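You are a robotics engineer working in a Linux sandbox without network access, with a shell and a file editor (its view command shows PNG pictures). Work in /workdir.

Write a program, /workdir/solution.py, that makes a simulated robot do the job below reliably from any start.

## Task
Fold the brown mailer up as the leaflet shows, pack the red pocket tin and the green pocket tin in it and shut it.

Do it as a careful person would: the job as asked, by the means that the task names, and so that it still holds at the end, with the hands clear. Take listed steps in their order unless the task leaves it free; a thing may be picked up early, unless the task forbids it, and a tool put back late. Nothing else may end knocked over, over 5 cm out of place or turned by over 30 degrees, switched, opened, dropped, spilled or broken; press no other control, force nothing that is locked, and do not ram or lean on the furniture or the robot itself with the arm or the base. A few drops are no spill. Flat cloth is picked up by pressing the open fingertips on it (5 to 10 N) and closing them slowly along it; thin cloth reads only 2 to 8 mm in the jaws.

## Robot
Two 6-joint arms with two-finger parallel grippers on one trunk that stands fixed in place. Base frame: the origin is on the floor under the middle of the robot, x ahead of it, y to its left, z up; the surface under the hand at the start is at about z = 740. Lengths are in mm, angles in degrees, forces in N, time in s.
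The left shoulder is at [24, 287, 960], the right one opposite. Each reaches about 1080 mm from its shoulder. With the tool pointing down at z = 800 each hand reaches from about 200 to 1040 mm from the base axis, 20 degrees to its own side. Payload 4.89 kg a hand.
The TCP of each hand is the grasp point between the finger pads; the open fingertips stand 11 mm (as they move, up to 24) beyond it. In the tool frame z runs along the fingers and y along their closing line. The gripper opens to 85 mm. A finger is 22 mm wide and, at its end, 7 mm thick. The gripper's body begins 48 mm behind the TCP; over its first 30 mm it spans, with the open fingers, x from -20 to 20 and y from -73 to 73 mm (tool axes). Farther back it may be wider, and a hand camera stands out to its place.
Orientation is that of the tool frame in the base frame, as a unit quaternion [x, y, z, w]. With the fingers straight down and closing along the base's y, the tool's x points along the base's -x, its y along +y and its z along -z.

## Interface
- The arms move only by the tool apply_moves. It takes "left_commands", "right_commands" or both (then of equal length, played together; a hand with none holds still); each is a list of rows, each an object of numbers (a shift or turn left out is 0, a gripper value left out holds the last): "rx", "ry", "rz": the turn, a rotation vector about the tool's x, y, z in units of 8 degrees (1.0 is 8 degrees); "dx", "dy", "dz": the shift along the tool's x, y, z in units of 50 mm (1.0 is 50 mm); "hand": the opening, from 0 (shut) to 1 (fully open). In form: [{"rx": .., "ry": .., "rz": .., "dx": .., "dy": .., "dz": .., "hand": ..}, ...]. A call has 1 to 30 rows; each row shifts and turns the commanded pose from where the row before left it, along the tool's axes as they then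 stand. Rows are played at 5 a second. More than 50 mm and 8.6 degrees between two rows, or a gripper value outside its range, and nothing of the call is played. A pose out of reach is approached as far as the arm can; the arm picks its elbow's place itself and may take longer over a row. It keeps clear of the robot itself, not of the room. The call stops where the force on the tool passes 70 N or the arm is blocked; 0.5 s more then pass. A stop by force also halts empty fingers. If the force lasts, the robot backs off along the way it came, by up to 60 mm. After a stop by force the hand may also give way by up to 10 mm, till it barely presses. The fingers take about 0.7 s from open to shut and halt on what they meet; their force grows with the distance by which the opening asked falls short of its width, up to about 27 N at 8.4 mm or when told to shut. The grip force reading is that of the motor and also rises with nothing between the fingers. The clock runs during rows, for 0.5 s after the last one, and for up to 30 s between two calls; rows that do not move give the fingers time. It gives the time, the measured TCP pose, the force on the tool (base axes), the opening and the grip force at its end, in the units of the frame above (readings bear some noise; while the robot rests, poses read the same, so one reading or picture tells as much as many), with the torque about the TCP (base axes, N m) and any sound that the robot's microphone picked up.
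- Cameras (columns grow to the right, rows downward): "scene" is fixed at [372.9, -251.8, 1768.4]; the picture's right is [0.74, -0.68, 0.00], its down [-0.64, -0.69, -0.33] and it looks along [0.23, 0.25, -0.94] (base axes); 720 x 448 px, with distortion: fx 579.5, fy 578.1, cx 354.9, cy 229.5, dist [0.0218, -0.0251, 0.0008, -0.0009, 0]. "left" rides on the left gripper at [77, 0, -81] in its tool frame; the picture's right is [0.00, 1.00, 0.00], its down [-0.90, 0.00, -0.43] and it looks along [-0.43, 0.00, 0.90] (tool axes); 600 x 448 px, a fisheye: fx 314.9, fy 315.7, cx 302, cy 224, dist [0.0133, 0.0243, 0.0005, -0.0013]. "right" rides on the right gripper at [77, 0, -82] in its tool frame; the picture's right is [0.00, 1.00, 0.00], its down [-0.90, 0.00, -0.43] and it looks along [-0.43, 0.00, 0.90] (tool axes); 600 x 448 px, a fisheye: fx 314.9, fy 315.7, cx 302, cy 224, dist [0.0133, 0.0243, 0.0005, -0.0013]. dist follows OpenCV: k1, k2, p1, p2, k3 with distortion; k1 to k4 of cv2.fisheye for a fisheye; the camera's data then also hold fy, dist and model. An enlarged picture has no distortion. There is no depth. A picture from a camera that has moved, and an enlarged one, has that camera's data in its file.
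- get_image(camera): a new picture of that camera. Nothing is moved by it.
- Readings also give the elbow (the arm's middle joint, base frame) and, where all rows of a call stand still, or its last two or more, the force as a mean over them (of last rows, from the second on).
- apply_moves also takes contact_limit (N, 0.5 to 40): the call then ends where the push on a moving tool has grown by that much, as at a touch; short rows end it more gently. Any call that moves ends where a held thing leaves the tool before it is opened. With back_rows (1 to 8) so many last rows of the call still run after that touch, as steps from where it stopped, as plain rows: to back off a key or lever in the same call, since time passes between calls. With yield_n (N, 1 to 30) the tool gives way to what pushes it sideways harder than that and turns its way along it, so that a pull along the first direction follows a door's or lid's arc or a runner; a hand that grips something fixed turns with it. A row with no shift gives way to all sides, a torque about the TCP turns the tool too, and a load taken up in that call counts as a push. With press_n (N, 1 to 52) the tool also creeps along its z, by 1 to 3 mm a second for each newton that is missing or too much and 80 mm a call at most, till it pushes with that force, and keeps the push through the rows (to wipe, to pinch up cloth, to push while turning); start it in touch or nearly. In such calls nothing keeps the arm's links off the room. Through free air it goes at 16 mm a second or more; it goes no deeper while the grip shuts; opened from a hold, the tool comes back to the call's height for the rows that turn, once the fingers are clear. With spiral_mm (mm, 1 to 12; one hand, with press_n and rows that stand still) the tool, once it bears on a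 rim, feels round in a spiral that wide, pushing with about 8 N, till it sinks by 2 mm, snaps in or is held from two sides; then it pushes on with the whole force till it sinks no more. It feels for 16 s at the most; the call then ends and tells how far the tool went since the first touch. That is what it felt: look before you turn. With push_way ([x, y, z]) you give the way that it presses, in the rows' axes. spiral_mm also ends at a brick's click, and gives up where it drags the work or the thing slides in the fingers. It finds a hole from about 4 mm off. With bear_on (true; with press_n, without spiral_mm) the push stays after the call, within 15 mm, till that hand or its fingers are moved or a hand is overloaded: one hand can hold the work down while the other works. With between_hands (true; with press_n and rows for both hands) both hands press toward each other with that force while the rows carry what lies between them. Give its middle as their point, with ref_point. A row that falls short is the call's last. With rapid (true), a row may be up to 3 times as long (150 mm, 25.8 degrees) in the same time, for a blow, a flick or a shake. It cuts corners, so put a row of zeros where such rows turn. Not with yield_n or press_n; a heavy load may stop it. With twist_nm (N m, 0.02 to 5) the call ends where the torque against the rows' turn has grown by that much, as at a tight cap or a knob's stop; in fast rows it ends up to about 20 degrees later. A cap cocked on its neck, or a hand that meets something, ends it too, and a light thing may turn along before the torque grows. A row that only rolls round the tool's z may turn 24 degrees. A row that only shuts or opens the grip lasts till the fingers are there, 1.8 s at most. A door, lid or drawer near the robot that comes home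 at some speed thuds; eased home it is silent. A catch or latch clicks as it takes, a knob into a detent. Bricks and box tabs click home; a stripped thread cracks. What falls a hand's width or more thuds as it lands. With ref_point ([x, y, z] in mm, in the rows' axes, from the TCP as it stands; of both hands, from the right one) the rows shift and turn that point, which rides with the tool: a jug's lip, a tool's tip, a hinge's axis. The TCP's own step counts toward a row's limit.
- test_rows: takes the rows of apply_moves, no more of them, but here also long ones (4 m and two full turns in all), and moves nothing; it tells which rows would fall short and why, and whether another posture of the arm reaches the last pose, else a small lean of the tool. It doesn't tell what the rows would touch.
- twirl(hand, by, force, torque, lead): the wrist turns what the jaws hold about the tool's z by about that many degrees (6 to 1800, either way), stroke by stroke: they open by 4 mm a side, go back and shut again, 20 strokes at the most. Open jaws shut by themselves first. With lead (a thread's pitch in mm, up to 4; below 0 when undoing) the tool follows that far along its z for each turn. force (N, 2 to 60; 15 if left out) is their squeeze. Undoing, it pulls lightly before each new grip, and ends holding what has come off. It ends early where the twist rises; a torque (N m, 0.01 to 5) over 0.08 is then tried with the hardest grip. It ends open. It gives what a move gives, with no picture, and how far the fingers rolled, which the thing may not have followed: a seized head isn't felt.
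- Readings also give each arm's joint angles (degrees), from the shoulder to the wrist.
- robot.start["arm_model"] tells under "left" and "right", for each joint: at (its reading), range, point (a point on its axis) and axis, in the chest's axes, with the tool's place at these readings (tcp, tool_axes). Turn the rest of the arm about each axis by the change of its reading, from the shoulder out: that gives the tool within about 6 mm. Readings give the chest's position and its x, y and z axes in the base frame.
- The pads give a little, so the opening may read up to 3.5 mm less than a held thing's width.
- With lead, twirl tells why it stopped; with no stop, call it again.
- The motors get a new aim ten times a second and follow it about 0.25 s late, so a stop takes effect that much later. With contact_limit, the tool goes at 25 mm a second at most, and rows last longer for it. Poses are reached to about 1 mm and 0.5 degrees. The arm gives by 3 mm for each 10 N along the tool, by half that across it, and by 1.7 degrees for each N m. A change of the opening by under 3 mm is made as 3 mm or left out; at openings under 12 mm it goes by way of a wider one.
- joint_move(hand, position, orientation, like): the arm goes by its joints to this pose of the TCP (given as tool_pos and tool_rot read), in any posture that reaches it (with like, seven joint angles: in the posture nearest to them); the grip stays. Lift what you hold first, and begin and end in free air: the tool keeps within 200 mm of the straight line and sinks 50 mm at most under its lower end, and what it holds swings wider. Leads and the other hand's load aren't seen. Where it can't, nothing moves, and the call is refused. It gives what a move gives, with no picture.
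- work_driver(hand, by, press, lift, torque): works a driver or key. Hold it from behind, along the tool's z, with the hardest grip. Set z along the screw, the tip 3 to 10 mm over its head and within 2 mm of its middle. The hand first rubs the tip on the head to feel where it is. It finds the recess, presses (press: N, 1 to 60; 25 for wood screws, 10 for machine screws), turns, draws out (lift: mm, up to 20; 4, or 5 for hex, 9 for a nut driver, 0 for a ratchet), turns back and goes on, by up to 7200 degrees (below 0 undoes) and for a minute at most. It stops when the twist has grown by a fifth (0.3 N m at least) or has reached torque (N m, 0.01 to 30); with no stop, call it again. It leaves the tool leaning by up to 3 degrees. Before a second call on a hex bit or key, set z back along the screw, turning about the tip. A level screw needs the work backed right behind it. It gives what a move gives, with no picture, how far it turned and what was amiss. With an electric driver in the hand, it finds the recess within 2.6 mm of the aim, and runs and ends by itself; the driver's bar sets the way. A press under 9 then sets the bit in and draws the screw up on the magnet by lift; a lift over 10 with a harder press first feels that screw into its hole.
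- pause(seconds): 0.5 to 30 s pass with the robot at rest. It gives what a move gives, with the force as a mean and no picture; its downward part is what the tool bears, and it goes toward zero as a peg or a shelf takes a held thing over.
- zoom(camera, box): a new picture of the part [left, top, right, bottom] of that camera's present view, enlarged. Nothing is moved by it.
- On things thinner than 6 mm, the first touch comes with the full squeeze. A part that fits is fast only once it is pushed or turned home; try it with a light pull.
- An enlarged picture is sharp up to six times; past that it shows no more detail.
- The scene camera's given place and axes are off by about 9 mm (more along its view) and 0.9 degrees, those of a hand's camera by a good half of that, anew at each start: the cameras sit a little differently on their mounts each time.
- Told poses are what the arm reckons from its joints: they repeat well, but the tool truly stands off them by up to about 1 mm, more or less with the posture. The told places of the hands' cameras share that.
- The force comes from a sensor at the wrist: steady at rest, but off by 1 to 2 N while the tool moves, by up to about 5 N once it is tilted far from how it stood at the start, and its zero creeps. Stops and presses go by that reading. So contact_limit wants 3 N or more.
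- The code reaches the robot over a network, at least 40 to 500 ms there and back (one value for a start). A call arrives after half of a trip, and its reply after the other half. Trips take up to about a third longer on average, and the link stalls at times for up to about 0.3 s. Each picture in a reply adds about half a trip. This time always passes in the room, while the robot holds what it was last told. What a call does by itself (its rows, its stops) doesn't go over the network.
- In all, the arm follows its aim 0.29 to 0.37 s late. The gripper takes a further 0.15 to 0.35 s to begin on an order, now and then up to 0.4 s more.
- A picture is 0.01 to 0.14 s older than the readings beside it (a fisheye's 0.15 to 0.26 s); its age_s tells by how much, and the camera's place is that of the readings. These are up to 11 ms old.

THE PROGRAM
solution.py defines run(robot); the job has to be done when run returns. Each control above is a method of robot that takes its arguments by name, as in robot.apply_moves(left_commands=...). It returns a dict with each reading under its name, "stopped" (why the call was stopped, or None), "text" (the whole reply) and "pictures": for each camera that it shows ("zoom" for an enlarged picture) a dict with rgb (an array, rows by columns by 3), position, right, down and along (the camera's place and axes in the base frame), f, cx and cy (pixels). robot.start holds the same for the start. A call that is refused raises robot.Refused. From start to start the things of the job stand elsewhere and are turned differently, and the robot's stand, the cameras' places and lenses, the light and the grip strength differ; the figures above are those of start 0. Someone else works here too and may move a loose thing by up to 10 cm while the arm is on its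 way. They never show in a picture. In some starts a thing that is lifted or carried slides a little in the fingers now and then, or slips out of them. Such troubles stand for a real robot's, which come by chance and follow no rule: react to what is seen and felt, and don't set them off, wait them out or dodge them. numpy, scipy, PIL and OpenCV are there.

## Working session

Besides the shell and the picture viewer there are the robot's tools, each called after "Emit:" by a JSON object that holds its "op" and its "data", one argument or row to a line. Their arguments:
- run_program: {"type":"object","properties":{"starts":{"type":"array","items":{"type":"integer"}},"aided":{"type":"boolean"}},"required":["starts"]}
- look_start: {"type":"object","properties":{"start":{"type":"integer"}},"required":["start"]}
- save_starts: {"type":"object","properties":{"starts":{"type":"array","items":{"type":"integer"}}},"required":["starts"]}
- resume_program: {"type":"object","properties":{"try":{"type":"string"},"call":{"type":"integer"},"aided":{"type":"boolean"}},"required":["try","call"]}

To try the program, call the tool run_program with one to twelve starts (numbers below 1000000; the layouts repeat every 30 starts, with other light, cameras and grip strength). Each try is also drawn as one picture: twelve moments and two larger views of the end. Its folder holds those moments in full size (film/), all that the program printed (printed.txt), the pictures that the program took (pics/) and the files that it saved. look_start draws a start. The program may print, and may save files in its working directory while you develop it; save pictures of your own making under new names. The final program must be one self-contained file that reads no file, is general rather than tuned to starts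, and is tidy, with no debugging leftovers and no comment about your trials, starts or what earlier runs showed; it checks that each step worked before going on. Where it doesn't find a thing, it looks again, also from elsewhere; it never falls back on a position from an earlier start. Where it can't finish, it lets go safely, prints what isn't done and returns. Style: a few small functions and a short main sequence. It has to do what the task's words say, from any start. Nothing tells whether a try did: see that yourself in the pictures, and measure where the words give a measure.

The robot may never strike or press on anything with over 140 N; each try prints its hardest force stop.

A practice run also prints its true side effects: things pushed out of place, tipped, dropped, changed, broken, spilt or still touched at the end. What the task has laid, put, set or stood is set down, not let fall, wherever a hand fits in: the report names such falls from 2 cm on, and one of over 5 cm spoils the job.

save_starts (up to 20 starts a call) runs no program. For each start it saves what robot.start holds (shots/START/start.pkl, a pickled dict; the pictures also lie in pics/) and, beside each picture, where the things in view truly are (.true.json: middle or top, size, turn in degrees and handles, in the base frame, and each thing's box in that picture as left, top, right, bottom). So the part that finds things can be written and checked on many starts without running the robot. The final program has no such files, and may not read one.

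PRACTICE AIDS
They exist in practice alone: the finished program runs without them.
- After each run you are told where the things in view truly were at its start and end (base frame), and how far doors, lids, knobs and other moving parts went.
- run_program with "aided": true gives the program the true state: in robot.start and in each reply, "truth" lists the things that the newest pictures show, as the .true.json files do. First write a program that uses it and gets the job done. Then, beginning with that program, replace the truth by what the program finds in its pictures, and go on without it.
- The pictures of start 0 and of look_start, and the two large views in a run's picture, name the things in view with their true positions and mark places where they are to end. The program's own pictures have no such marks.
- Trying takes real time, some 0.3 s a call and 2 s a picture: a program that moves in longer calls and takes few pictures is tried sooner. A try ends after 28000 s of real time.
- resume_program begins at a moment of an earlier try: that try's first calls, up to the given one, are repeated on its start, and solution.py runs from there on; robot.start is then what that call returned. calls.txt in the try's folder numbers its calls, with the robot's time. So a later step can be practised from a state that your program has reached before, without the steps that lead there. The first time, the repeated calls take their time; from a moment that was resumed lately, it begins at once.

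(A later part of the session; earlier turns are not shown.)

```bash
cd /workdir; ls dev dev/src runs
```

```text
dev:
b.sh
chk.py
dbg.py
geom.py
last.sh
lib.py
mont.py
src
steps1.py

dev/src:
10_base.py
20_model.py
40_paths.py
50_bench.py

runs:
003_start2
004_start9
005_start9
006_start7
007_start7
008_start7
009_start7
010_start7
011_start7
012_start9
013_start7
014_start27
015_start9
016_start9
017_start9
018_start9
019_start9
```

```bash
cd /workdir; cat dev/src/*.py
```

```text
"""Folds a flat roll-end mailer, packs two pocket tins in it and shuts it.

Mailer axes: u to the right, v toward the lid, w up, from the middle of the base panel.
A pose is (position, rotation, opening). Lengths are in mm, angles in degrees.
"""
import re

import cv2
import numpy as np
from scipy.spatial.transform import Rotation

TABLE = 740.0
CARD = 2.8
HAND = {-1: "left", 1: "right"}
SIDES = (1, -1)


class Unfinished(Exception):
    """A step could not be done."""


# ---------------------------------------------------------------- geometry

def vec(*parts):
    return np.array(parts, float)


def unit(v):
    return np.asarray(v, float) / np.linalg.norm(v)


def sin(degrees):
    return np.sin(np.radians(degrees))


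def cos(degrees):
    return np.cos(np.radians(degrees))


def turn(axis, degrees):
    return Rotation.from_rotvec(unit(axis) * np.radians(degrees)).as_matrix()


def wrap(degrees):
    return (degrees + 180) % 360 - 180


def steps(first, last, step):
    return np.linspace(first, last, int(np.ceil(abs(last - first) / step)) + 1)


U, V, W = np.eye(3)


def tool(lean_u=0, lean_v=0, camera=-V):
    """Tool axes, pointing down, with the wrist leaning over by the two angles."""
    z = -unit([np.tan(np.radians(lean_u)), np.tan(np.radians(lean_v)), 1])
    x = unit(camera - z * (camera @ z))
    return np.column_stack([x, np.cross(z, x), z])


def finger_length(opening):
    """How far the fingertips stand beyond the TCP."""
    return np.sqrt(57.5 ** 2 - (opening / 2 - 5.7) ** 2) - 33.0


def tips_at(point, axes, opening=0.0):
    """The pose that has the middle between the fingertips at a point."""
    return point - axes[:, 2] * finger_length(opening), axes, opening


def touching(point, normal, axes):
    """The pose in which the shut fingertips just touch a surface, over a point of it."""
    return tips_at(point + normal * (11 * abs(normal @ axes[:, 0]) + 4.4 * abs(normal @ axes[:, 1])), axes)


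def shifted(pose, by, opening=None):
    return pose[0] + by, pose[1], pose[2] if opening is None else opening


def drawn_back(pose, distance, opening=None):
    return shifted(pose, -distance * pose[1][:, 2], opening)


def swung(pose, pivot, axis, degrees):
    rotation = turn(axis, degrees)
    return pivot + rotation @ (pose[0] - pivot), rotation @ pose[1], pose[2]


# ---------------------------------------------------------------- the arms

class Arms:
    """Plays lists of poses (base frame) on the hands, keyed by side: -1 left, 1 right."""

    def __init__(self, robot):
        self.robot = robot
        self.reading = robot.start
        self.aim = {side: self.pose(side) for side in SIDES}

    def read(self, side, name):
        return np.array(self.reading[f"{HAND[side]}_{name}"], float)

    def pose(self, side):
        axes = Rotation.from_quat(self.read(side, "tool_rot")).as_matrix()
        return self.read(side, "tool_pos"), axes, min(85.0, float(self.read(side, "grip_width")))

    def path(self, side, poses, step):
        """The poses, with as many between them as the limits of a row ask for."""
        path, (place, axes, _) = [], self.aim[side]
        for to_place, to_axes, opening in poses:
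            rotation = Rotation.from_matrix(axes.T @ to_axes).as_rotvec()
            count = int(np.ceil(max(1, np.linalg.norm(to_place - place) / step, np.linalg.norm(rotation) / 0.145)))
            for share in np.arange(1, count + 1) / count:
                path.append((place + share * (to_place - place),
                             axes @ Rotation.from_rotvec(share * rotation).as_matrix(), opening))
            place, axes = to_place, to_axes
        return path

    def row(self, side, pose):
        place, axes, _ = self.aim[side]
        shift = axes.T @ (pose[0] - place) / 50
        rotation = np.degrees(Rotation.from_matrix(axes.T @ pose[1]).as_rotvec()) / 8
        self.aim[side] = pose
        return dict(zip(("dx", "dy", "dz", "rx", "ry", "rz", "hand"), map(float, [*shift, *rotation, pose[2] / 85])))

    def move(self, ways, step=45, **limits):
        """Moves the hands together. Returns why they stopped early, or None."""
        paths = {side: self.path(side, poses, step) for side, poses in ways.items()}
        held = dict(self.aim)
        count, first = max(map(len, paths.values())), 0
        while first < count:
            last = min(count, first + 30)
            rows = {HAND[side] + "_commands": [self.row(side, path[min(i, len(path) - 1)]) for i in range(first, last)]
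                    for side, path in paths.items()}
            self.reading = self.robot.apply_moves(**rows, **limits)
            why = self.reading["stopped"] or next((key for key in self.reading if "out of reach" in key), None)
            if why:
                self.aim = {side: (*self.pose(side)[:2], self.aim[side][2]) for side in SIDES}
                if "left the tool" not in why:
                    return why
                last = first + int(re.search(r"row (\d+)", why).group(1))
                paths = {side: [pose] * count for side, pose in held.items()} | paths
            first = last
        return None


# ---------------------------------------------------------------- the mailer

def mirrored(half):
    return half + [(-u, v) for u, v in half[::-1]]


def blank():
    """Panel: (parent, a point of its crease, the way it extends from there, outline when flat)."""
    ear = [(85, 54.3), (128, 54.3), (132.4, 59), (132.4, 96.8), (107.8, 111.2), (85, 112.8)]
    wing = [(77, 117.3), (85.5, 118.2), (95.2, 122), (103.8, 127.5), (114.5, 137.5), (122.7, 147.4),
            (131, 159.3), (131, 188), (77, 208.2)]
    panels = {
        "base": (None, (0, 0), (0, 0), mirrored([(88.3, -51.5), (88.3, 51.5)])),
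        "front": ("base", (0, -51.5), (0, -1),
                  mirrored([(4, -104.5), (9, -108.5), (11, -114.8), (85, -114.8), (85, -51.5)])),
        "back": ("base", (0, 51.5), (0, 1), mirrored([(85, 51.5), (85, 114.3)])),
        "lid": ("back", (0, 114.3), (0, 1), mirrored([(77.5, 114.3), (77.5, 214)])),
        "tuck": ("lid", (0, 214), (0, 1),
                 mirrored([(72.5, 214), (72.5, 248), (71, 256.8), (65.5, 265), (58, 269.7), (51, 271)])),
    }
    for side in SIDES:
        for name, parent, crease, outline in (
                ("front ear", "front", 85, [(u, -v) for u, v in ear]),
                ("back ear", "back", 85, ear),
                ("wing", "lid", 77, wing),
                ("outer", "base", 88.3, [(88.3, -51.5), (94, -53.3), (151.3, -53.3), (151.3, 53.3), (94, 53.3), (88.3, 51.5)]),
                ("top", ("outer", side), 151.3, [(151.3, -49.2), (158.2, -48.9), (158.2, 48.9), (151.3, 49.2)]),
                ("inner", ("top", side), 158.2, [(158.2, -48.9), (219.4, -46), (219.4, -8), (222.3, -8),
                                                 (222.3, 8), (219.4, 8), (219.4, 46), (158.2, 48.9)])):
            panels[name, side] = (parent, (side * crease, 0), (side, 0), [(side * u, v) for u, v in outline])
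    return {name: (parent, vec(*point, 0), vec(*way, 0), np.array(outline, float))
            for name, (parent, point, way, outline) in panels.items()}


PANELS = blank()


class Mailer:
    """Where the mailer lies and how far each of its creases is folded."""

    def __init__(self, x, y, yaw, folds=None):
        self.x, self.y, self.yaw = x, y, yaw
        self.folds = {name: 0.0 for name in PANELS if name != "base"} | (folds or {})

    @property
    def axes(self):
        return turn(W, self.yaw)

    @property
    def origin(self):
        return vec(self.x, self.y, TABLE + CARD / 2)

    def placed(self, pose):
        """A pose in the mailer's axes, told in the base frame."""
        return self.origin + self.axes @ pose[0], self.axes @ pose[1], pose[2]

    def frames(self, folds=None):
        """For each panel, the rotation and shift that take its flat outline to where it stands."""
        folds, frames = self.folds | (folds or {}), {"base": (np.eye(3), np.zeros(3))}
        for name, (parent, point, way, _) in PANELS.items():
            if parent:
                (axes, shift), fold = frames[parent], turn(np.cross(way, W), folds[name])
                frames[name] = axes @ fold, shift + axes @ (point - fold @ point)
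        return frames

    def outside(self, name, u, v, folds=None):
        """A point of a panel's outer face (given as on the flat blank) and the face's normal."""
        axes, shift = self.frames(folds)[name]
        return shift + axes @ vec(u, v, -CARD / 2), -axes[:, 2]


# ---------------------------------------------------------------- paths, in the mailer's axes

# Points on the edges of the shut fingers, in the tool's axes, from the middle of their tips.
FINGERS = np.array([(x * wide, y * thick, -up) for x in (1, -1) for y in (1, 0, -1)
                    for wide, thick, low in ((11, 4.4, 0), (11, 7, 3.5), (7.5, 12, 6.3))
                    for up in np.arange(low, 42)])


def against(mailer, name, u, v, folds, axes, fingers=FINGERS):
    """The pose in which the shut fingers touch a panel's outer face, their tips over the point (u, v)."""
    frame, shift = mailer.frames(folds)[name]
    points, outline = vec(u, v, 0) + fingers @ axes.T @ frame, PANELS[name][3]
    over = np.all((points[:, :2] >= outline.min(0)) & (points[:, :2] <= outline.max(0)), axis=1)
    return tips_at(shift + frame @ vec(u, v, -CARD / 2 - points[over, 2].max()), axes)


def pressing(u, v, axes, depth=10):
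    """Holds the card down: the arm gives like a spring, so the depth sets the force."""
    return tips_at(vec(u, v, CARD / 2 - depth - (FINGERS @ axes[2]).min()), axes)


def pinch_pose(mailer, side, opening=0.0):
    """Takes the front wall from above, near one end."""
    pose = tips_at(vec(side * 42, -51.5, 36), tool(side * 25, 0, side * U))
    return shifted(swung(pose, vec(0, -51.5, 0), U, 90 - mailer.folds["front"]), 0, opening)


def front_wall_path(mailer, first, last):
    """The right hand takes the front wall's edge on its flank, then pushes it over with the tips."""
    return [against(mailer, "front", 25, np.interp(fold, (0, 60, 120), (-118, -105, -97)), {"front": fold}, tool(0, -30))
            for fold in steps(first, last, 7)]


def back_wall_path(mailer, first, last):
    """The right hand swings the lid up by the tuck flap, then slides down to push on the back wall itself."""
    def on(name, u, v, fold):
        axes = tool(np.interp(fold, (60, 120), (60, 35)), np.interp(fold, (70, 120), (0, 22)), W)
        return against(mailer, name, u, v, {"back": fold, "lid": min(5, fold / 3)}, axes)

    path = [on("tuck", 60, 234, fold) for fold in steps(first, min(last, 122), 5)]
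    if last > 122:
        path += [on("lid", u, v, 122) for u, v in zip(np.linspace(50, 15, 5), np.linspace(205, 122, 5))]
        path += [on("back", 10, 100, fold) for fold in steps(122, last, 6)]
    return path


def ear_path(mailer, name, first, last):
    end = -1 if name[0] == "front ear" else 1
    axes = tool(name[1] * 55, -8)
    return [against(mailer, name, name[1] * 121, end * 76, {name: fold}, axes) for fold in steps(first, last, 12)]


def side_raise_path(mailer, side, first):
    """Takes the side flap's end on the fingers' back and stands it up against the walls."""
    return [against(mailer, ("inner", side), side * np.interp(fold, (0, 90), (212, 202)), -15,
                    {("outer", side): fold, ("top", side): fold / 12, ("inner", side): fold / 12},
                    tool(side * np.interp(fold, (30, 90), (45, 15)), -8))
            for fold in steps(first, 90, 7)]


def side_roll_path(mailer, side):
    """One finger rolls the inner wall over and down; the other comes down outside to back the outer wall."""
    axes, opening = tool(0, -8), 46
    inner_finger = FINGERS[side * (FINGERS @ axes[0]) <= 0]
    path = [against(mailer, ("inner", side), side * np.interp(fold, (15, 90), (202, 197)), -15,
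                    {("outer", side): 90, ("top", side): fold / 2, ("inner", side): fold / 2}, axes, inner_finger)
            for fold in steps(15, 90, 12)]
    tips = [pose[0] + axes[:, 2] * finger_length(0) for pose in path] + [vec(side * 46, -12, w) for w in steps(58, 26, 8)]
    path = [tips_at(point + U * side * opening / 2, axes, opening) for point in tips]
    return path + [tips_at(vec(side * min(85, 92 - gap / 2), -12, 26), axes, gap) for gap in [*steps(opening, 14, 3.3), 0]]


def gather_path(side):
    """The open fingertips press on the top edges of one side's ears and draw both walls upright."""
    path = []
    for share in np.linspace(0, 1, 13):
        swing = 9 + 27 * share
        axes = tool(0, -3 - 10 * share, side * U)
        half, height = 51.5 - 63 * sin(swing), 63 * cos(swing)
        path.append(tips_at(vec(side * (95 - 13 * share), 3 * share, height - 4.5), axes, 2 * half - 9))
    return path


# ---------------------------------------------------------------- the bench

class Bench:
    """The two hands at work on the mailer. Poses are in the mailer's axes."""

    def __init__(self, robot):
        self.robot = robot
        self.arms = Arms(robot)
        self.mailer = None

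    def move(self, ways, **limits):
        placed = {side: [self.mailer.placed(pose) for pose in poses] for side, poses in ways.items()}
        return self.arms.move(placed, **limits)

    def aim(self, side):
        place, axes, opening = self.arms.aim[side]
        return self.mailer.axes.T @ (place - self.mailer.origin), self.mailer.axes.T @ axes, opening

    def over(self, side, poses):
        """The way to the first of the poses, over the top of the mailer, and on through them."""
        top = max((shift + PANELS[name][3] @ axes[:, :2].T)[:, 2].max()
                  for name, (axes, shift) in self.mailer.frames().items())
        ends = self.aim(side), poses[0]
        height = max(top + 60, *(pose[0][2] for pose in ends))
        return [shifted(pose, W * (height - pose[0][2])) for pose in ends] + list(poses)

    def go(self, ways):
        return self.move({side: self.over(side, poses) for side, poses in ways.items()})

    def park(self, *sides):
        self.go({side: [tips_at(vec(side * 300, 0, 200), tool(), 0)] for side in sides})
```

```bash
cd /workdir; cat dev/dbg.py dev/steps1.py dev/b.sh dev/last.sh dev/chk.py dev/geom.py
```

```text
# ================= development layer
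import builtins, pickle
np.set_printoptions(precision=1, suppress=True, linewidth=200)
_log = open('log.txt', 'w')
def print(*a):
    builtins.print(*a, file=_log); _log.flush()
def _key(n):
    n = n.replace('brown mailer ', ''); s = {'left': -1, 'right': 1}.get(n.split()[0])
    if s: n = n.split(' ', 1)[1]
    n = {'front wall': 'front', 'back wall': 'back', 'wall top': 'top', 'outer wall': 'outer', 'inner wall': 'inner', 'lid wing': 'wing', 'tuck flap': 'tuck'}.get(n, n)
    return (n, s) if s else n
def _nm(k): return k if isinstance(k, str) else ''.join(w[0] for w in k[0].split()).upper() + 'lr'[k[1] > 0] if ' ' in k[0] else k[0][:3] + 'LR'[k[1] > 0]
class Spy:
    def __init__(s, robot):
        s._r = robot; s.start = robot.start; s.Refused = robot.Refused; s.truth = {}; s.n = 0; s.t = 0; s.note(robot.start)
    def note(s, r):
        s.t = r.get('time_s', s.t)
        for t in r.get('truth') or []:
            s.truth[_key(t['name'])] = dict(t, at=s.n)
    def __getattr__(s, name):
        f = getattr(s._r, name)
        def call(*a, **k):
            r = f(*a, **k); s.n += 1; s.note(r)
            if name in ('apply_moves', 'joint_move'):
                if r['stopped']: print('  #%d STOP' % s.n, r['stopped'][:160])
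                odd = {k: v for k, v in r.items() if k not in ('stopped', 'text', 'time_s', 'truth', 'pictures', 'chest position', 'chest axes') and not any(k.endswith(e) for e in ('tool_pos', 'tool_rot', 'contact_force', 'moment', 'grip_width', 'grip_force', 'joint angles', 'elbow', 'z of'))}
                if odd: print('  #%d' % s.n, str(odd)[:300])
            return r
        return call
    def mailer(s):
        t = s.truth['brown mailer']
        return Mailer(t['centre'][0], t['centre'][1], t['yaw'], {k: v['now'] for k, v in s.truth.items() if 'now' in v})
def tell(b, tag=''):
    s = b.robot; t = s.truth.get('brown mailer'); out = ''
    if t: out = '%s yaw %s tilt %s ' % (t['centre'], t['yaw'], t['tilt']) + ' '.join('%s%s=%.0f' % (_nm(k), '' if v['at'] == s.n else '?', v['now']) for k, v in s.truth.items() if 'now' in v and abs(v['now']) > 1.5)
    F = ' '.join('%s F%s e%.0f w%.0f' % ('LR'[h > 0], b.mailer.axes.T @ b.arms.read(h, 'contact_force'), np.linalg.norm(b.arms.pose(h)[0] - b.arms.aim[h][0]), b.arms.pose(h)[2]) for h in (-1, 1))
    print('#%d t%.0f' % (s.n, s.t), tag, '|', out.replace('.0', ''), '|', F)
def shot(b, cam='scene', r=190, at=(0, 20, 60)):
    if cam != 'scene': return b.robot.get_image(camera=cam)
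    if not hasattr(b, '_sc'):
        b._sc = (b.robot.start.get('pictures') or {}).get('scene') or b.robot.get_image(camera='scene')['pictures']['scene']
    c = b._sc; d = b.mailer.origin + b.mailer.axes @ vec(*at) - c['position']; z = d @ c['along']
    x, y, h = c['cx'] + c['f'] * (d @ c['right']) / z, c['cy'] + c['f'] * (d @ c['down']) / z, c['f'] * r / z
    return b.robot.zoom(camera='scene', box=[int(max(0, x - 1.3 * h)), int(max(0, y - h)), int(min(719, x + 1.3 * h)), int(min(447, y + h))])
def aided_look(b, tag='look', pic=True):
    if pic: shot(b)
    b.mailer = b.robot.mailer(); tell(b, tag)
def trace(b, ways, every=3, tag='', **kw):
    n = max(map(len, ways.values()))
    for i in range(0, n, every):
        b.move({s: p[i:i + every] or p[-1:] for s, p in ways.items()}, **kw); tell(b, '%s%d' % (tag, min(n, i + every)))
def begin(robot):
    b = Bench(Spy(robot))
    if not b.robot.truth: b.robot.get_image(camera='scene')
    b.mailer = b.robot.mailer(); tell(b, 'begin'); return b
def s_front(b, peak=160):
    m = b.mailer
    P = front_wall_path(m, -3, peak)
    b.go({-1: [pressing(-45, 22, tool(-15, 10))], 1: [shifted(P[0], vec(0, -30, -5))]})
    b.move({1: P[:6]}); tell(b, 'front 30'); b.move({1: P[6:-3]}); tell(b, 'front'); b.move({1: P[-3:]}); tell(b, 'peak')
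    back = front_wall_path(m, peak, 66)
    b.move({1: back + [shifted(back[-1], vec(0, -20, 20))]}); tell(b, 'rest')
    b.park(1, -1); aided_look(b, pic=False)
def s_back1(b, dv=60):
    m = b.mailer; g = pinch_pose(m, -1)
    b.go({-1: [drawn_back(g, 50, 30), shifted(g, 0, 30), g]})
    g = shifted(g, vec(0, dv, 1)); b.move({-1: [g]}, step=20); aided_look(b, 'moved', False); m = b.mailer
    g = b.aim(-1)
    P = back_wall_path(m, 7.5, 85)
    b.move({-1: [swung(g, vec(-131, 0, 0), V, -14)], 1: b.over(1, [shifted(P[0], 40 * U)])})
    b.move({1: [P[0]]}, step=20); tell(b, 'under')
    b.move({-1: [g]}); tell(b, 'down')
    b.move({-1: [shifted(g, 0, 30), drawn_back(g, 50, 30)]}); shot(b); tell(b, 'free')
    b.go({-1: [pressing(-40, 20, tool(-15, -15))]}); tell(b, 'held')
    trace(b, {1: P}, 6, 'lift')
    back = back_wall_path(m, 25, 85)[::-1]
    b.move({1: back + [shifted(back[-1], 70 * U)]}); tell(b, 'rest')
    b.park(1, -1); aided_look(b)
def s_back2(b, peak=160):
    m = b.mailer; P = back_wall_path(m, m.folds['back'] - 8, peak)
    b.go({-1: [pressing(-150, 20, tool(-25, 0, -U))], 1: [shifted(P[0], 40 * U)]}); tell(b, 'held')
    trace(b, {1: P}, 5, 'back'); shot(b)
    back = back_wall_path(m, 60, peak)[::-1]
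    b.move({1: back + [shifted(back[-1], 70 * U)]}); tell(b, 'rest')
    b.park(1, -1); aided_look(b)
def s_ears(b, side, peak=150):
    m = b.mailer
    b.go({-side: [pressing(-side * 15, -10, tool(-side * 15, -8))]})
    for name in (('front ear', side), ('back ear', side)):
        P = ear_path(m, name, -15, peak)
        b.go({side: [shifted(P[0], side * 40 * U)] + P[:8]}); tell(b, 'ear')
        b.move({side: P[8:]}); tell(b, 'peak')
        back = ear_path(m, name, peak, 75)
        b.move({side: back + [drawn_back(back[-1], 80)]}); tell(b, 'rest')
    b.park(1, -1); aided_look(b)
def s_side(b, side):
    m = b.mailer; g = pinch_pose(m, -side)
    b.go({-side: [drawn_back(g, 50, 30), shifted(g, 0, 30), g]})
    g = swung(g, vec(0, -51.5, 0), U, m.folds['front'] - 89); b.move({-side: [g]}); aided_look(b, 'pinched', False); m = b.mailer
    g = b.aim(-side)
    P = side_raise_path(m, side, 15)
    b.move({-side: [swung(g, vec(-side * 88, 0, 0), V, -side * 9)], side: b.over(side, [shifted(P[0], side * 40 * U)])})
    b.move({side: [P[0]]}, step=20); tell(b, 'under')
    b.move({-side: [shifted(g, -3 * W)]}); tell(b, 'down')
    trace(b, {side: P}, 4, 'raise'); shot(b)
    P = side_roll_path(m, side)
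    trace(b, {side: P}, 4, 'roll'); shot(b)
    b.move({side: [shifted(P[-1], 0, 40), drawn_back(P[-1], 70, 40)]}); tell(b, 'off')
    b.move({-side: [shifted(g, 0, 30), drawn_back(g, 50, 30)]})
    b.park(1, -1); aided_look(b)
def s_side(b, side, nudge=True):
    m = b.mailer; g = pinch_pose(m, -side)
    b.go({-side: [drawn_back(g, 50, 30), shifted(g, 0, 30), g]})
    g = swung(g, vec(0, -51.5, 0), U, m.folds['front'] - 90); b.move({-side: [g]}); aided_look(b, 'pinched', False); m = b.mailer
    g = b.aim(-side)
    if nudge:
        P = back_wall_path(m, 55, 95)
        b.go({1: [shifted(P[0], 40 * U)] + P}); tell(b, 'nudged')
        b.move({1: P[::-1] + [shifted(P[0], 90 * U)]}); aided_look(b, 'rest', False); m = b.mailer
    P = side_raise_path(m, side, 15)
    b.move({-side: [swung(g, vec(-side * 88, 0, 0), V, -side * 9)], side: b.over(side, [shifted(P[0], side * 40 * U)])})
    b.move({side: [P[0]]}, step=20)
    b.move({-side: [shifted(g, -3 * W)]})
    b.move({side: P}); tell(b, 'raised')
    P = side_roll_path(m, side)
    b.move({side: P[:8]}); tell(b, 'roll'); trace(b, {side: P[8:]}, 4, 'roll'); 
    trace(b, {side: [shifted(P[-1], -k * W) for k in (3, 6, 9, 12, 15)]}, 1, 'push'); shot(b)
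    b.move({side: [shifted(P[-1], -10 * W, 40), drawn_back(P[-1], 70, 40)]}); tell(b, 'off')
    b.move({-side: [shifted(g, 0, 30), drawn_back(g, 50, 30)]})
    b.park(1, -1); aided_look(b)
def known(b, **f):
    for k, v in f.items(): b.robot.truth.setdefault(k, dict(now=v, at=-1))
    b.mailer = b.robot.mailer()
def s_raise(b, side):
    m = b.mailer; g = pinch_pose(m, -side)
    b.go({-side: [drawn_back(g, 50, 30), shifted(g, 0, 30), g]})
    g = swung(g, vec(0, -51.5, 0), U, m.folds['front'] - 90); b.move({-side: [g]}); aided_look(b, 'pinched', False); m = b.mailer
    g = b.aim(-side)
    P = side_raise_path(m, side, 15)
    b.move({-side: [swung(g, vec(-side * 88, 0, 0), V, -side * 9)], side: b.over(side, [shifted(P[0], side * 40 * U)])})
    b.move({side: [P[0]]}, step=20)
    b.move({-side: [shifted(g, -3 * W)]})
    b.move({side: P}); tell(b, 'raised')
    P = side_raise_path(m, side, 35)
    b.move({side: P[::-1]})
    b.move({-side: [shifted(g, 0, 30), drawn_back(g, 50, 30)]}); aided_look(b, pic=False)
def s_gather(b, side):
    G = gather_path(side)
    b.go({side: [shifted(G[0], 15 * W), G[0]]}); tell(b, 'landed')
    trace(b, {side: G[1:]}, 3, 'gather'); shot(b)
def s_roll(b, side):
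    m = b.mailer
    b.move({side: side_raise_path(m, side, 35)}); tell(b, 'raised')
    P = side_roll_path(m, side)
    trace(b, {side: P}, 3, 'roll')
    trace(b, {side: [shifted(P[-1], -k * W) for k in (3, 6, 9, 12)]}, 1, 'push'); shot(b)
    b.move({side: [shifted(P[-1], -10 * W, 40), drawn_back(P[-1], 70, 40)]}); tell(b, 'off')
#!/bin/bash
cd /workdir; cat dev/src/*.py dev/dbg.py - > solution.py; python3 -m py_compile solution.py
#!/bin/bash
cd /workdir; d=$(ls -d runs/* | tail -1); echo $d; date +%T; cat $d/log.txt; n=$(ls $d/pics/*.png 2>/dev/null | grep -v '/000_' | tail -${3:-9}); [ -n "$n" ] && python3 dev/mont.py ${1:-3} ${2:-0.7} $n
import sys,glob,numpy as np,cv2
sys.path.insert(0,'/workdir/dev')
import geom
for f in sorted(glob.glob('/workdir/dev/src/*.py')): exec(compile(open(f).read(),f,'exec'))
np.set_printoptions(precision=1,suppress=True,linewidth=200)
def pan(m,folds=None):
    return {n:(R,t,PANELS[n][3]) for n,(R,t) in m.frames(folds).items()}
def nm(c): return {(a,b if isinstance(b,str) else b[0]+'LR'[b[1]>0]):v for (a,b),v in c.items()}
def rep(tag,pose,m,folds=None,other=None,near=8):
    print(tag,geom.fmt(nm(geom.clear(pose,pan(m,folds),near))),'' if other is None else '| hands %.0f'%geom.between(pose,other))
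def pics(ims,cols=4):
    while len(ims)%cols: ims.append(ims[0]*0+255)
    cv2.imwrite('/workdir/tmp/m.png',np.vstack([np.hstack(ims[i:i+cols]) for i in range(0,len(ims),cols)]))
def sweep(tag,poses,m,folds,other=None,near=8):
    best={};hb=1e9
    for i,(p,F) in enumerate(zip(poses,folds)):
        for k,v in nm(geom.clear(p,pan(m,F),near)).items():
            k=(k[0].replace('padP','pad').replace('padN','pad'),k[1])
            if v<best.get(k,(99,))[0]: best[k]=(v,i)
        if other is not None:
            hb=min(hb,geom.between(p,other))
            for k,v in nm(geom.clear(other,pan(m,F),near)).items():
                k=('H'+k[0][:3],k[1])
                if v<best.get(k,(99,))[0] and k[1] not in('base','table'): best[k]=(v,i)
    print(tag,'n=%d'%len(poses),' '.join('%s/%s:%.1f@%d'%(*k,*v) for k,v in sorted(best.items(),key=lambda x:x[1])),'' if other is None else '| hands %.0f'%hb)
"""clearance checker + painter (box frame: u,v,w with w=0 at card mid-plane)"""
import numpy as np, cv2
from scipy.spatial import cKDTree
def _box(c, h, ang=0, step=3.0):
    g = [np.linspace(-a, a, max(2, int(2 * a / step) + 1)) for a in h]
    P = np.stack(np.meshgrid(*g, indexing='ij'), -1).reshape(-1, 3)
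    P = P[(np.abs(np.abs(P) - h) < 1e-6).any(1)]
    ca, sa = np.cos(ang), np.sin(ang)
    return P @ np.array([[1, 0, 0], [0, ca, sa], [0, -sa, ca]]) + c
def _link(a, b, hx, hw, step=3.0):
    a, b = np.array(a), np.array(b); d = b - a
    return _box(np.array([0, *(a + b) / 2]), np.array([hx, np.linalg.norm(d) / 2 + hw * .6, hw]), np.arctan2(d[1], d[0]), step)
_cache = {}
def gripper(w):
    w = round(float(w), 1)
    if w in _cache: return _cache[w]
    J = np.array([7.5 + w / 2, -77.5 + np.sqrt(57.5 ** 2 - (w / 2 - 5.7) ** 2)]); tz = J[1] + 44.5
    K = J + [18, -6.5]; D = np.array([30.6, -83.5]); d = np.linalg.norm(K - D); e = (K - D) / d
    a = (31.7 ** 2 - 47.7 ** 2 + d * d) / (2 * d); hh = np.sqrt(max(0, 31.7 ** 2 - a * a))
    E = D + a * e + hh * np.array([e[1], -e[0]])
    A = np.array
    pad = np.vstack([_box(A([0, w / 2 + 2.2, tz - 18.75]), A([11, 2.2, 18.75]), 0, 1.5), _box(A([0, w / 2 + 3.5, tz - 20.5]), A([11, 3.5, 17]), 0, 2)])
    fol = np.vstack([_box(A([0, w / 2 + 6, (tz - 6.3 + J[1] - 6) / 2]), A([7.5, 6, (tz - 6.3 - J[1] + 6) / 2]), 0, 2), _link(J, K, 7.5, 6)])
    lk = np.vstack([_link(K, E, 13.5, 6), _link(D, E, 13.5, 7), _link([13.2, -77.5], J, 19.5, 6)])
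    m = A([1, -1, 1]); parts = {'padP': pad, 'padN': pad * m, 'fol': np.vstack([fol, fol * m]), 'link': np.vstack([lk, lk * m])}
    th = np.linspace(0, 2 * np.pi, 48, endpoint=False)
    cyl = lambda r, z0, z1: np.vstack([np.c_[r * np.cos(th), r * np.sin(th), 0 * th + z] for z in np.arange(z0, z1 + 1, 5)])
    parts['body'] = np.vstack([_box(A([0, 0, -86]), A([28, 40, 14]), 0, 4), cyl(42, -200, -100), cyl(58, -320, -205)])
    parts['cam'] = np.vstack([_box(A([85, 0, -95]), A([20, 18, 20]), 0, 4), _box(A([55, 0, -115]), A([22, 8, 12]), 0, 4)])
    parts['blk'] = _box(A([-42, 0, -102]), A([12, 16, 23]), 0, 4)
    _cache[w] = parts; return parts
def poly_dist(P, poly):
    a = poly; b = np.roll(poly, -1, 0); d = b - a
    t = np.clip(((P[:, None] - a) * d).sum(2) / (d * d).sum(1), 0, 1)
    dist = np.linalg.norm(P[:, None] - a - t[..., None] * d, axis=2).min(1)
    c = ((a[:, 1] > P[:, None, 1]) != (b[:, 1] > P[:, None, 1])) & (P[:, None, 0] < d[:, 0] * (P[:, None, 1] - a[:, 1]) / (d[:, 1] + 1e-12) + a[:, 0])
    return np.where(c.sum(1) % 2 == 1, 0, dist)
def clear(pose, panels, near=10, skip=()):
    """pose=(p,R,w) in box frame; panels: name->(R,t,poly). returns {(part,panel):dist}"""
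    p, R, w = pose; out = {}
    for pn, P in gripper(w).items():
        W = P @ R.T + p
        if W[:, 2].min() + 1.4 < near: out[pn, 'table'] = W[:, 2].min() + 1.4
        for n, (Q, t, poly) in panels.items():
            L = (W - t) @ Q; k = (np.abs(L[:, 2]) < near + 1.4) & (L[:, :2] > poly.min(0) - near).all(1) & (L[:, :2] < poly.max(0) + near).all(1)
            if k.any():
                L = L[k]; e = poly_dist(L[:, :2], poly); z = np.abs(L[:, 2]) - 1.4
                dd = np.where(e > 0, np.hypot(e, np.maximum(z, 0)), z).min()
                if dd < near: out[pn, n] = dd
    return {k: v for k, v in out.items() if k[1] not in skip}
def between(a, b):
    W = [np.vstack(list(gripper(w).values())) @ R.T + p for p, R, w in (a, b)]
    return cKDTree(W[0]).query(W[1][::2])[0].min()
def fmt(c): return ' '.join('%s/%s:%.1f' % (*k, v) for k, v in sorted(c.items(), key=lambda x: x[1]))
def draw(poses, panels, az=200, el=30, size=420, scale=0.9, centre=(0, 30, 70)):
    az, el = np.radians([az, el]); f = -np.array([np.sin(az) * np.cos(el), np.cos(az) * np.cos(el), np.sin(el)])
    r = np.cross(f, [0, 0, 1.0]); r /= np.linalg.norm(r); dn = np.cross(f, r); V = np.array([r, dn, f])
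    pts, col = [], []
    for n, (Q, t, poly) in panels.items():
        g = np.stack(np.meshgrid(*[np.arange(poly[:, i].min(), poly[:, i].max(), .8) for i in (0, 1)]), -1).reshape(-1, 2)
        g = g[poly_dist(g, poly) == 0]; sh = .55 + .45 * abs(Q[:, 2] @ np.array([.3, -.5, .8]))
        pts.append(np.c_[g, 0 * g[:, 0]] @ Q.T + t); col.append(np.tile(np.array([110, 160, 210]) * sh, (len(g), 1)))
        e = np.vstack([np.linspace(a, b, int(np.linalg.norm(a - b) * 2) + 2) for a, b in zip(poly, np.roll(poly, -1, 0))])
        pts.append(np.c_[e, 0 * e[:, 0]] @ Q.T + t - f * 2); col.append(np.tile([20, 40, 60], (len(e), 1)))
    for i, (p, R, w) in enumerate(poses):
        for pn, P in gripper(w).items():
            pts.append(P @ R.T + p); col.append(np.tile([(200, 60, 0), (0, 0, 200)][i % 2] if pn[:3] != 'cam' else (0, 140, 0), (len(P), 1)))
    P = (np.vstack(pts) - centre) @ V.T; C = np.vstack(col); o = np.argsort(-P[:, 2])
    xy = (P[o, :2] * scale + size / 2).astype(int); k = ((xy >= 0) & (xy < size)).all(1)
    im = np.full((size, size, 3), 245, np.uint8); im[xy[k, 1], xy[k, 0]] = C[o][k]
    return im
```

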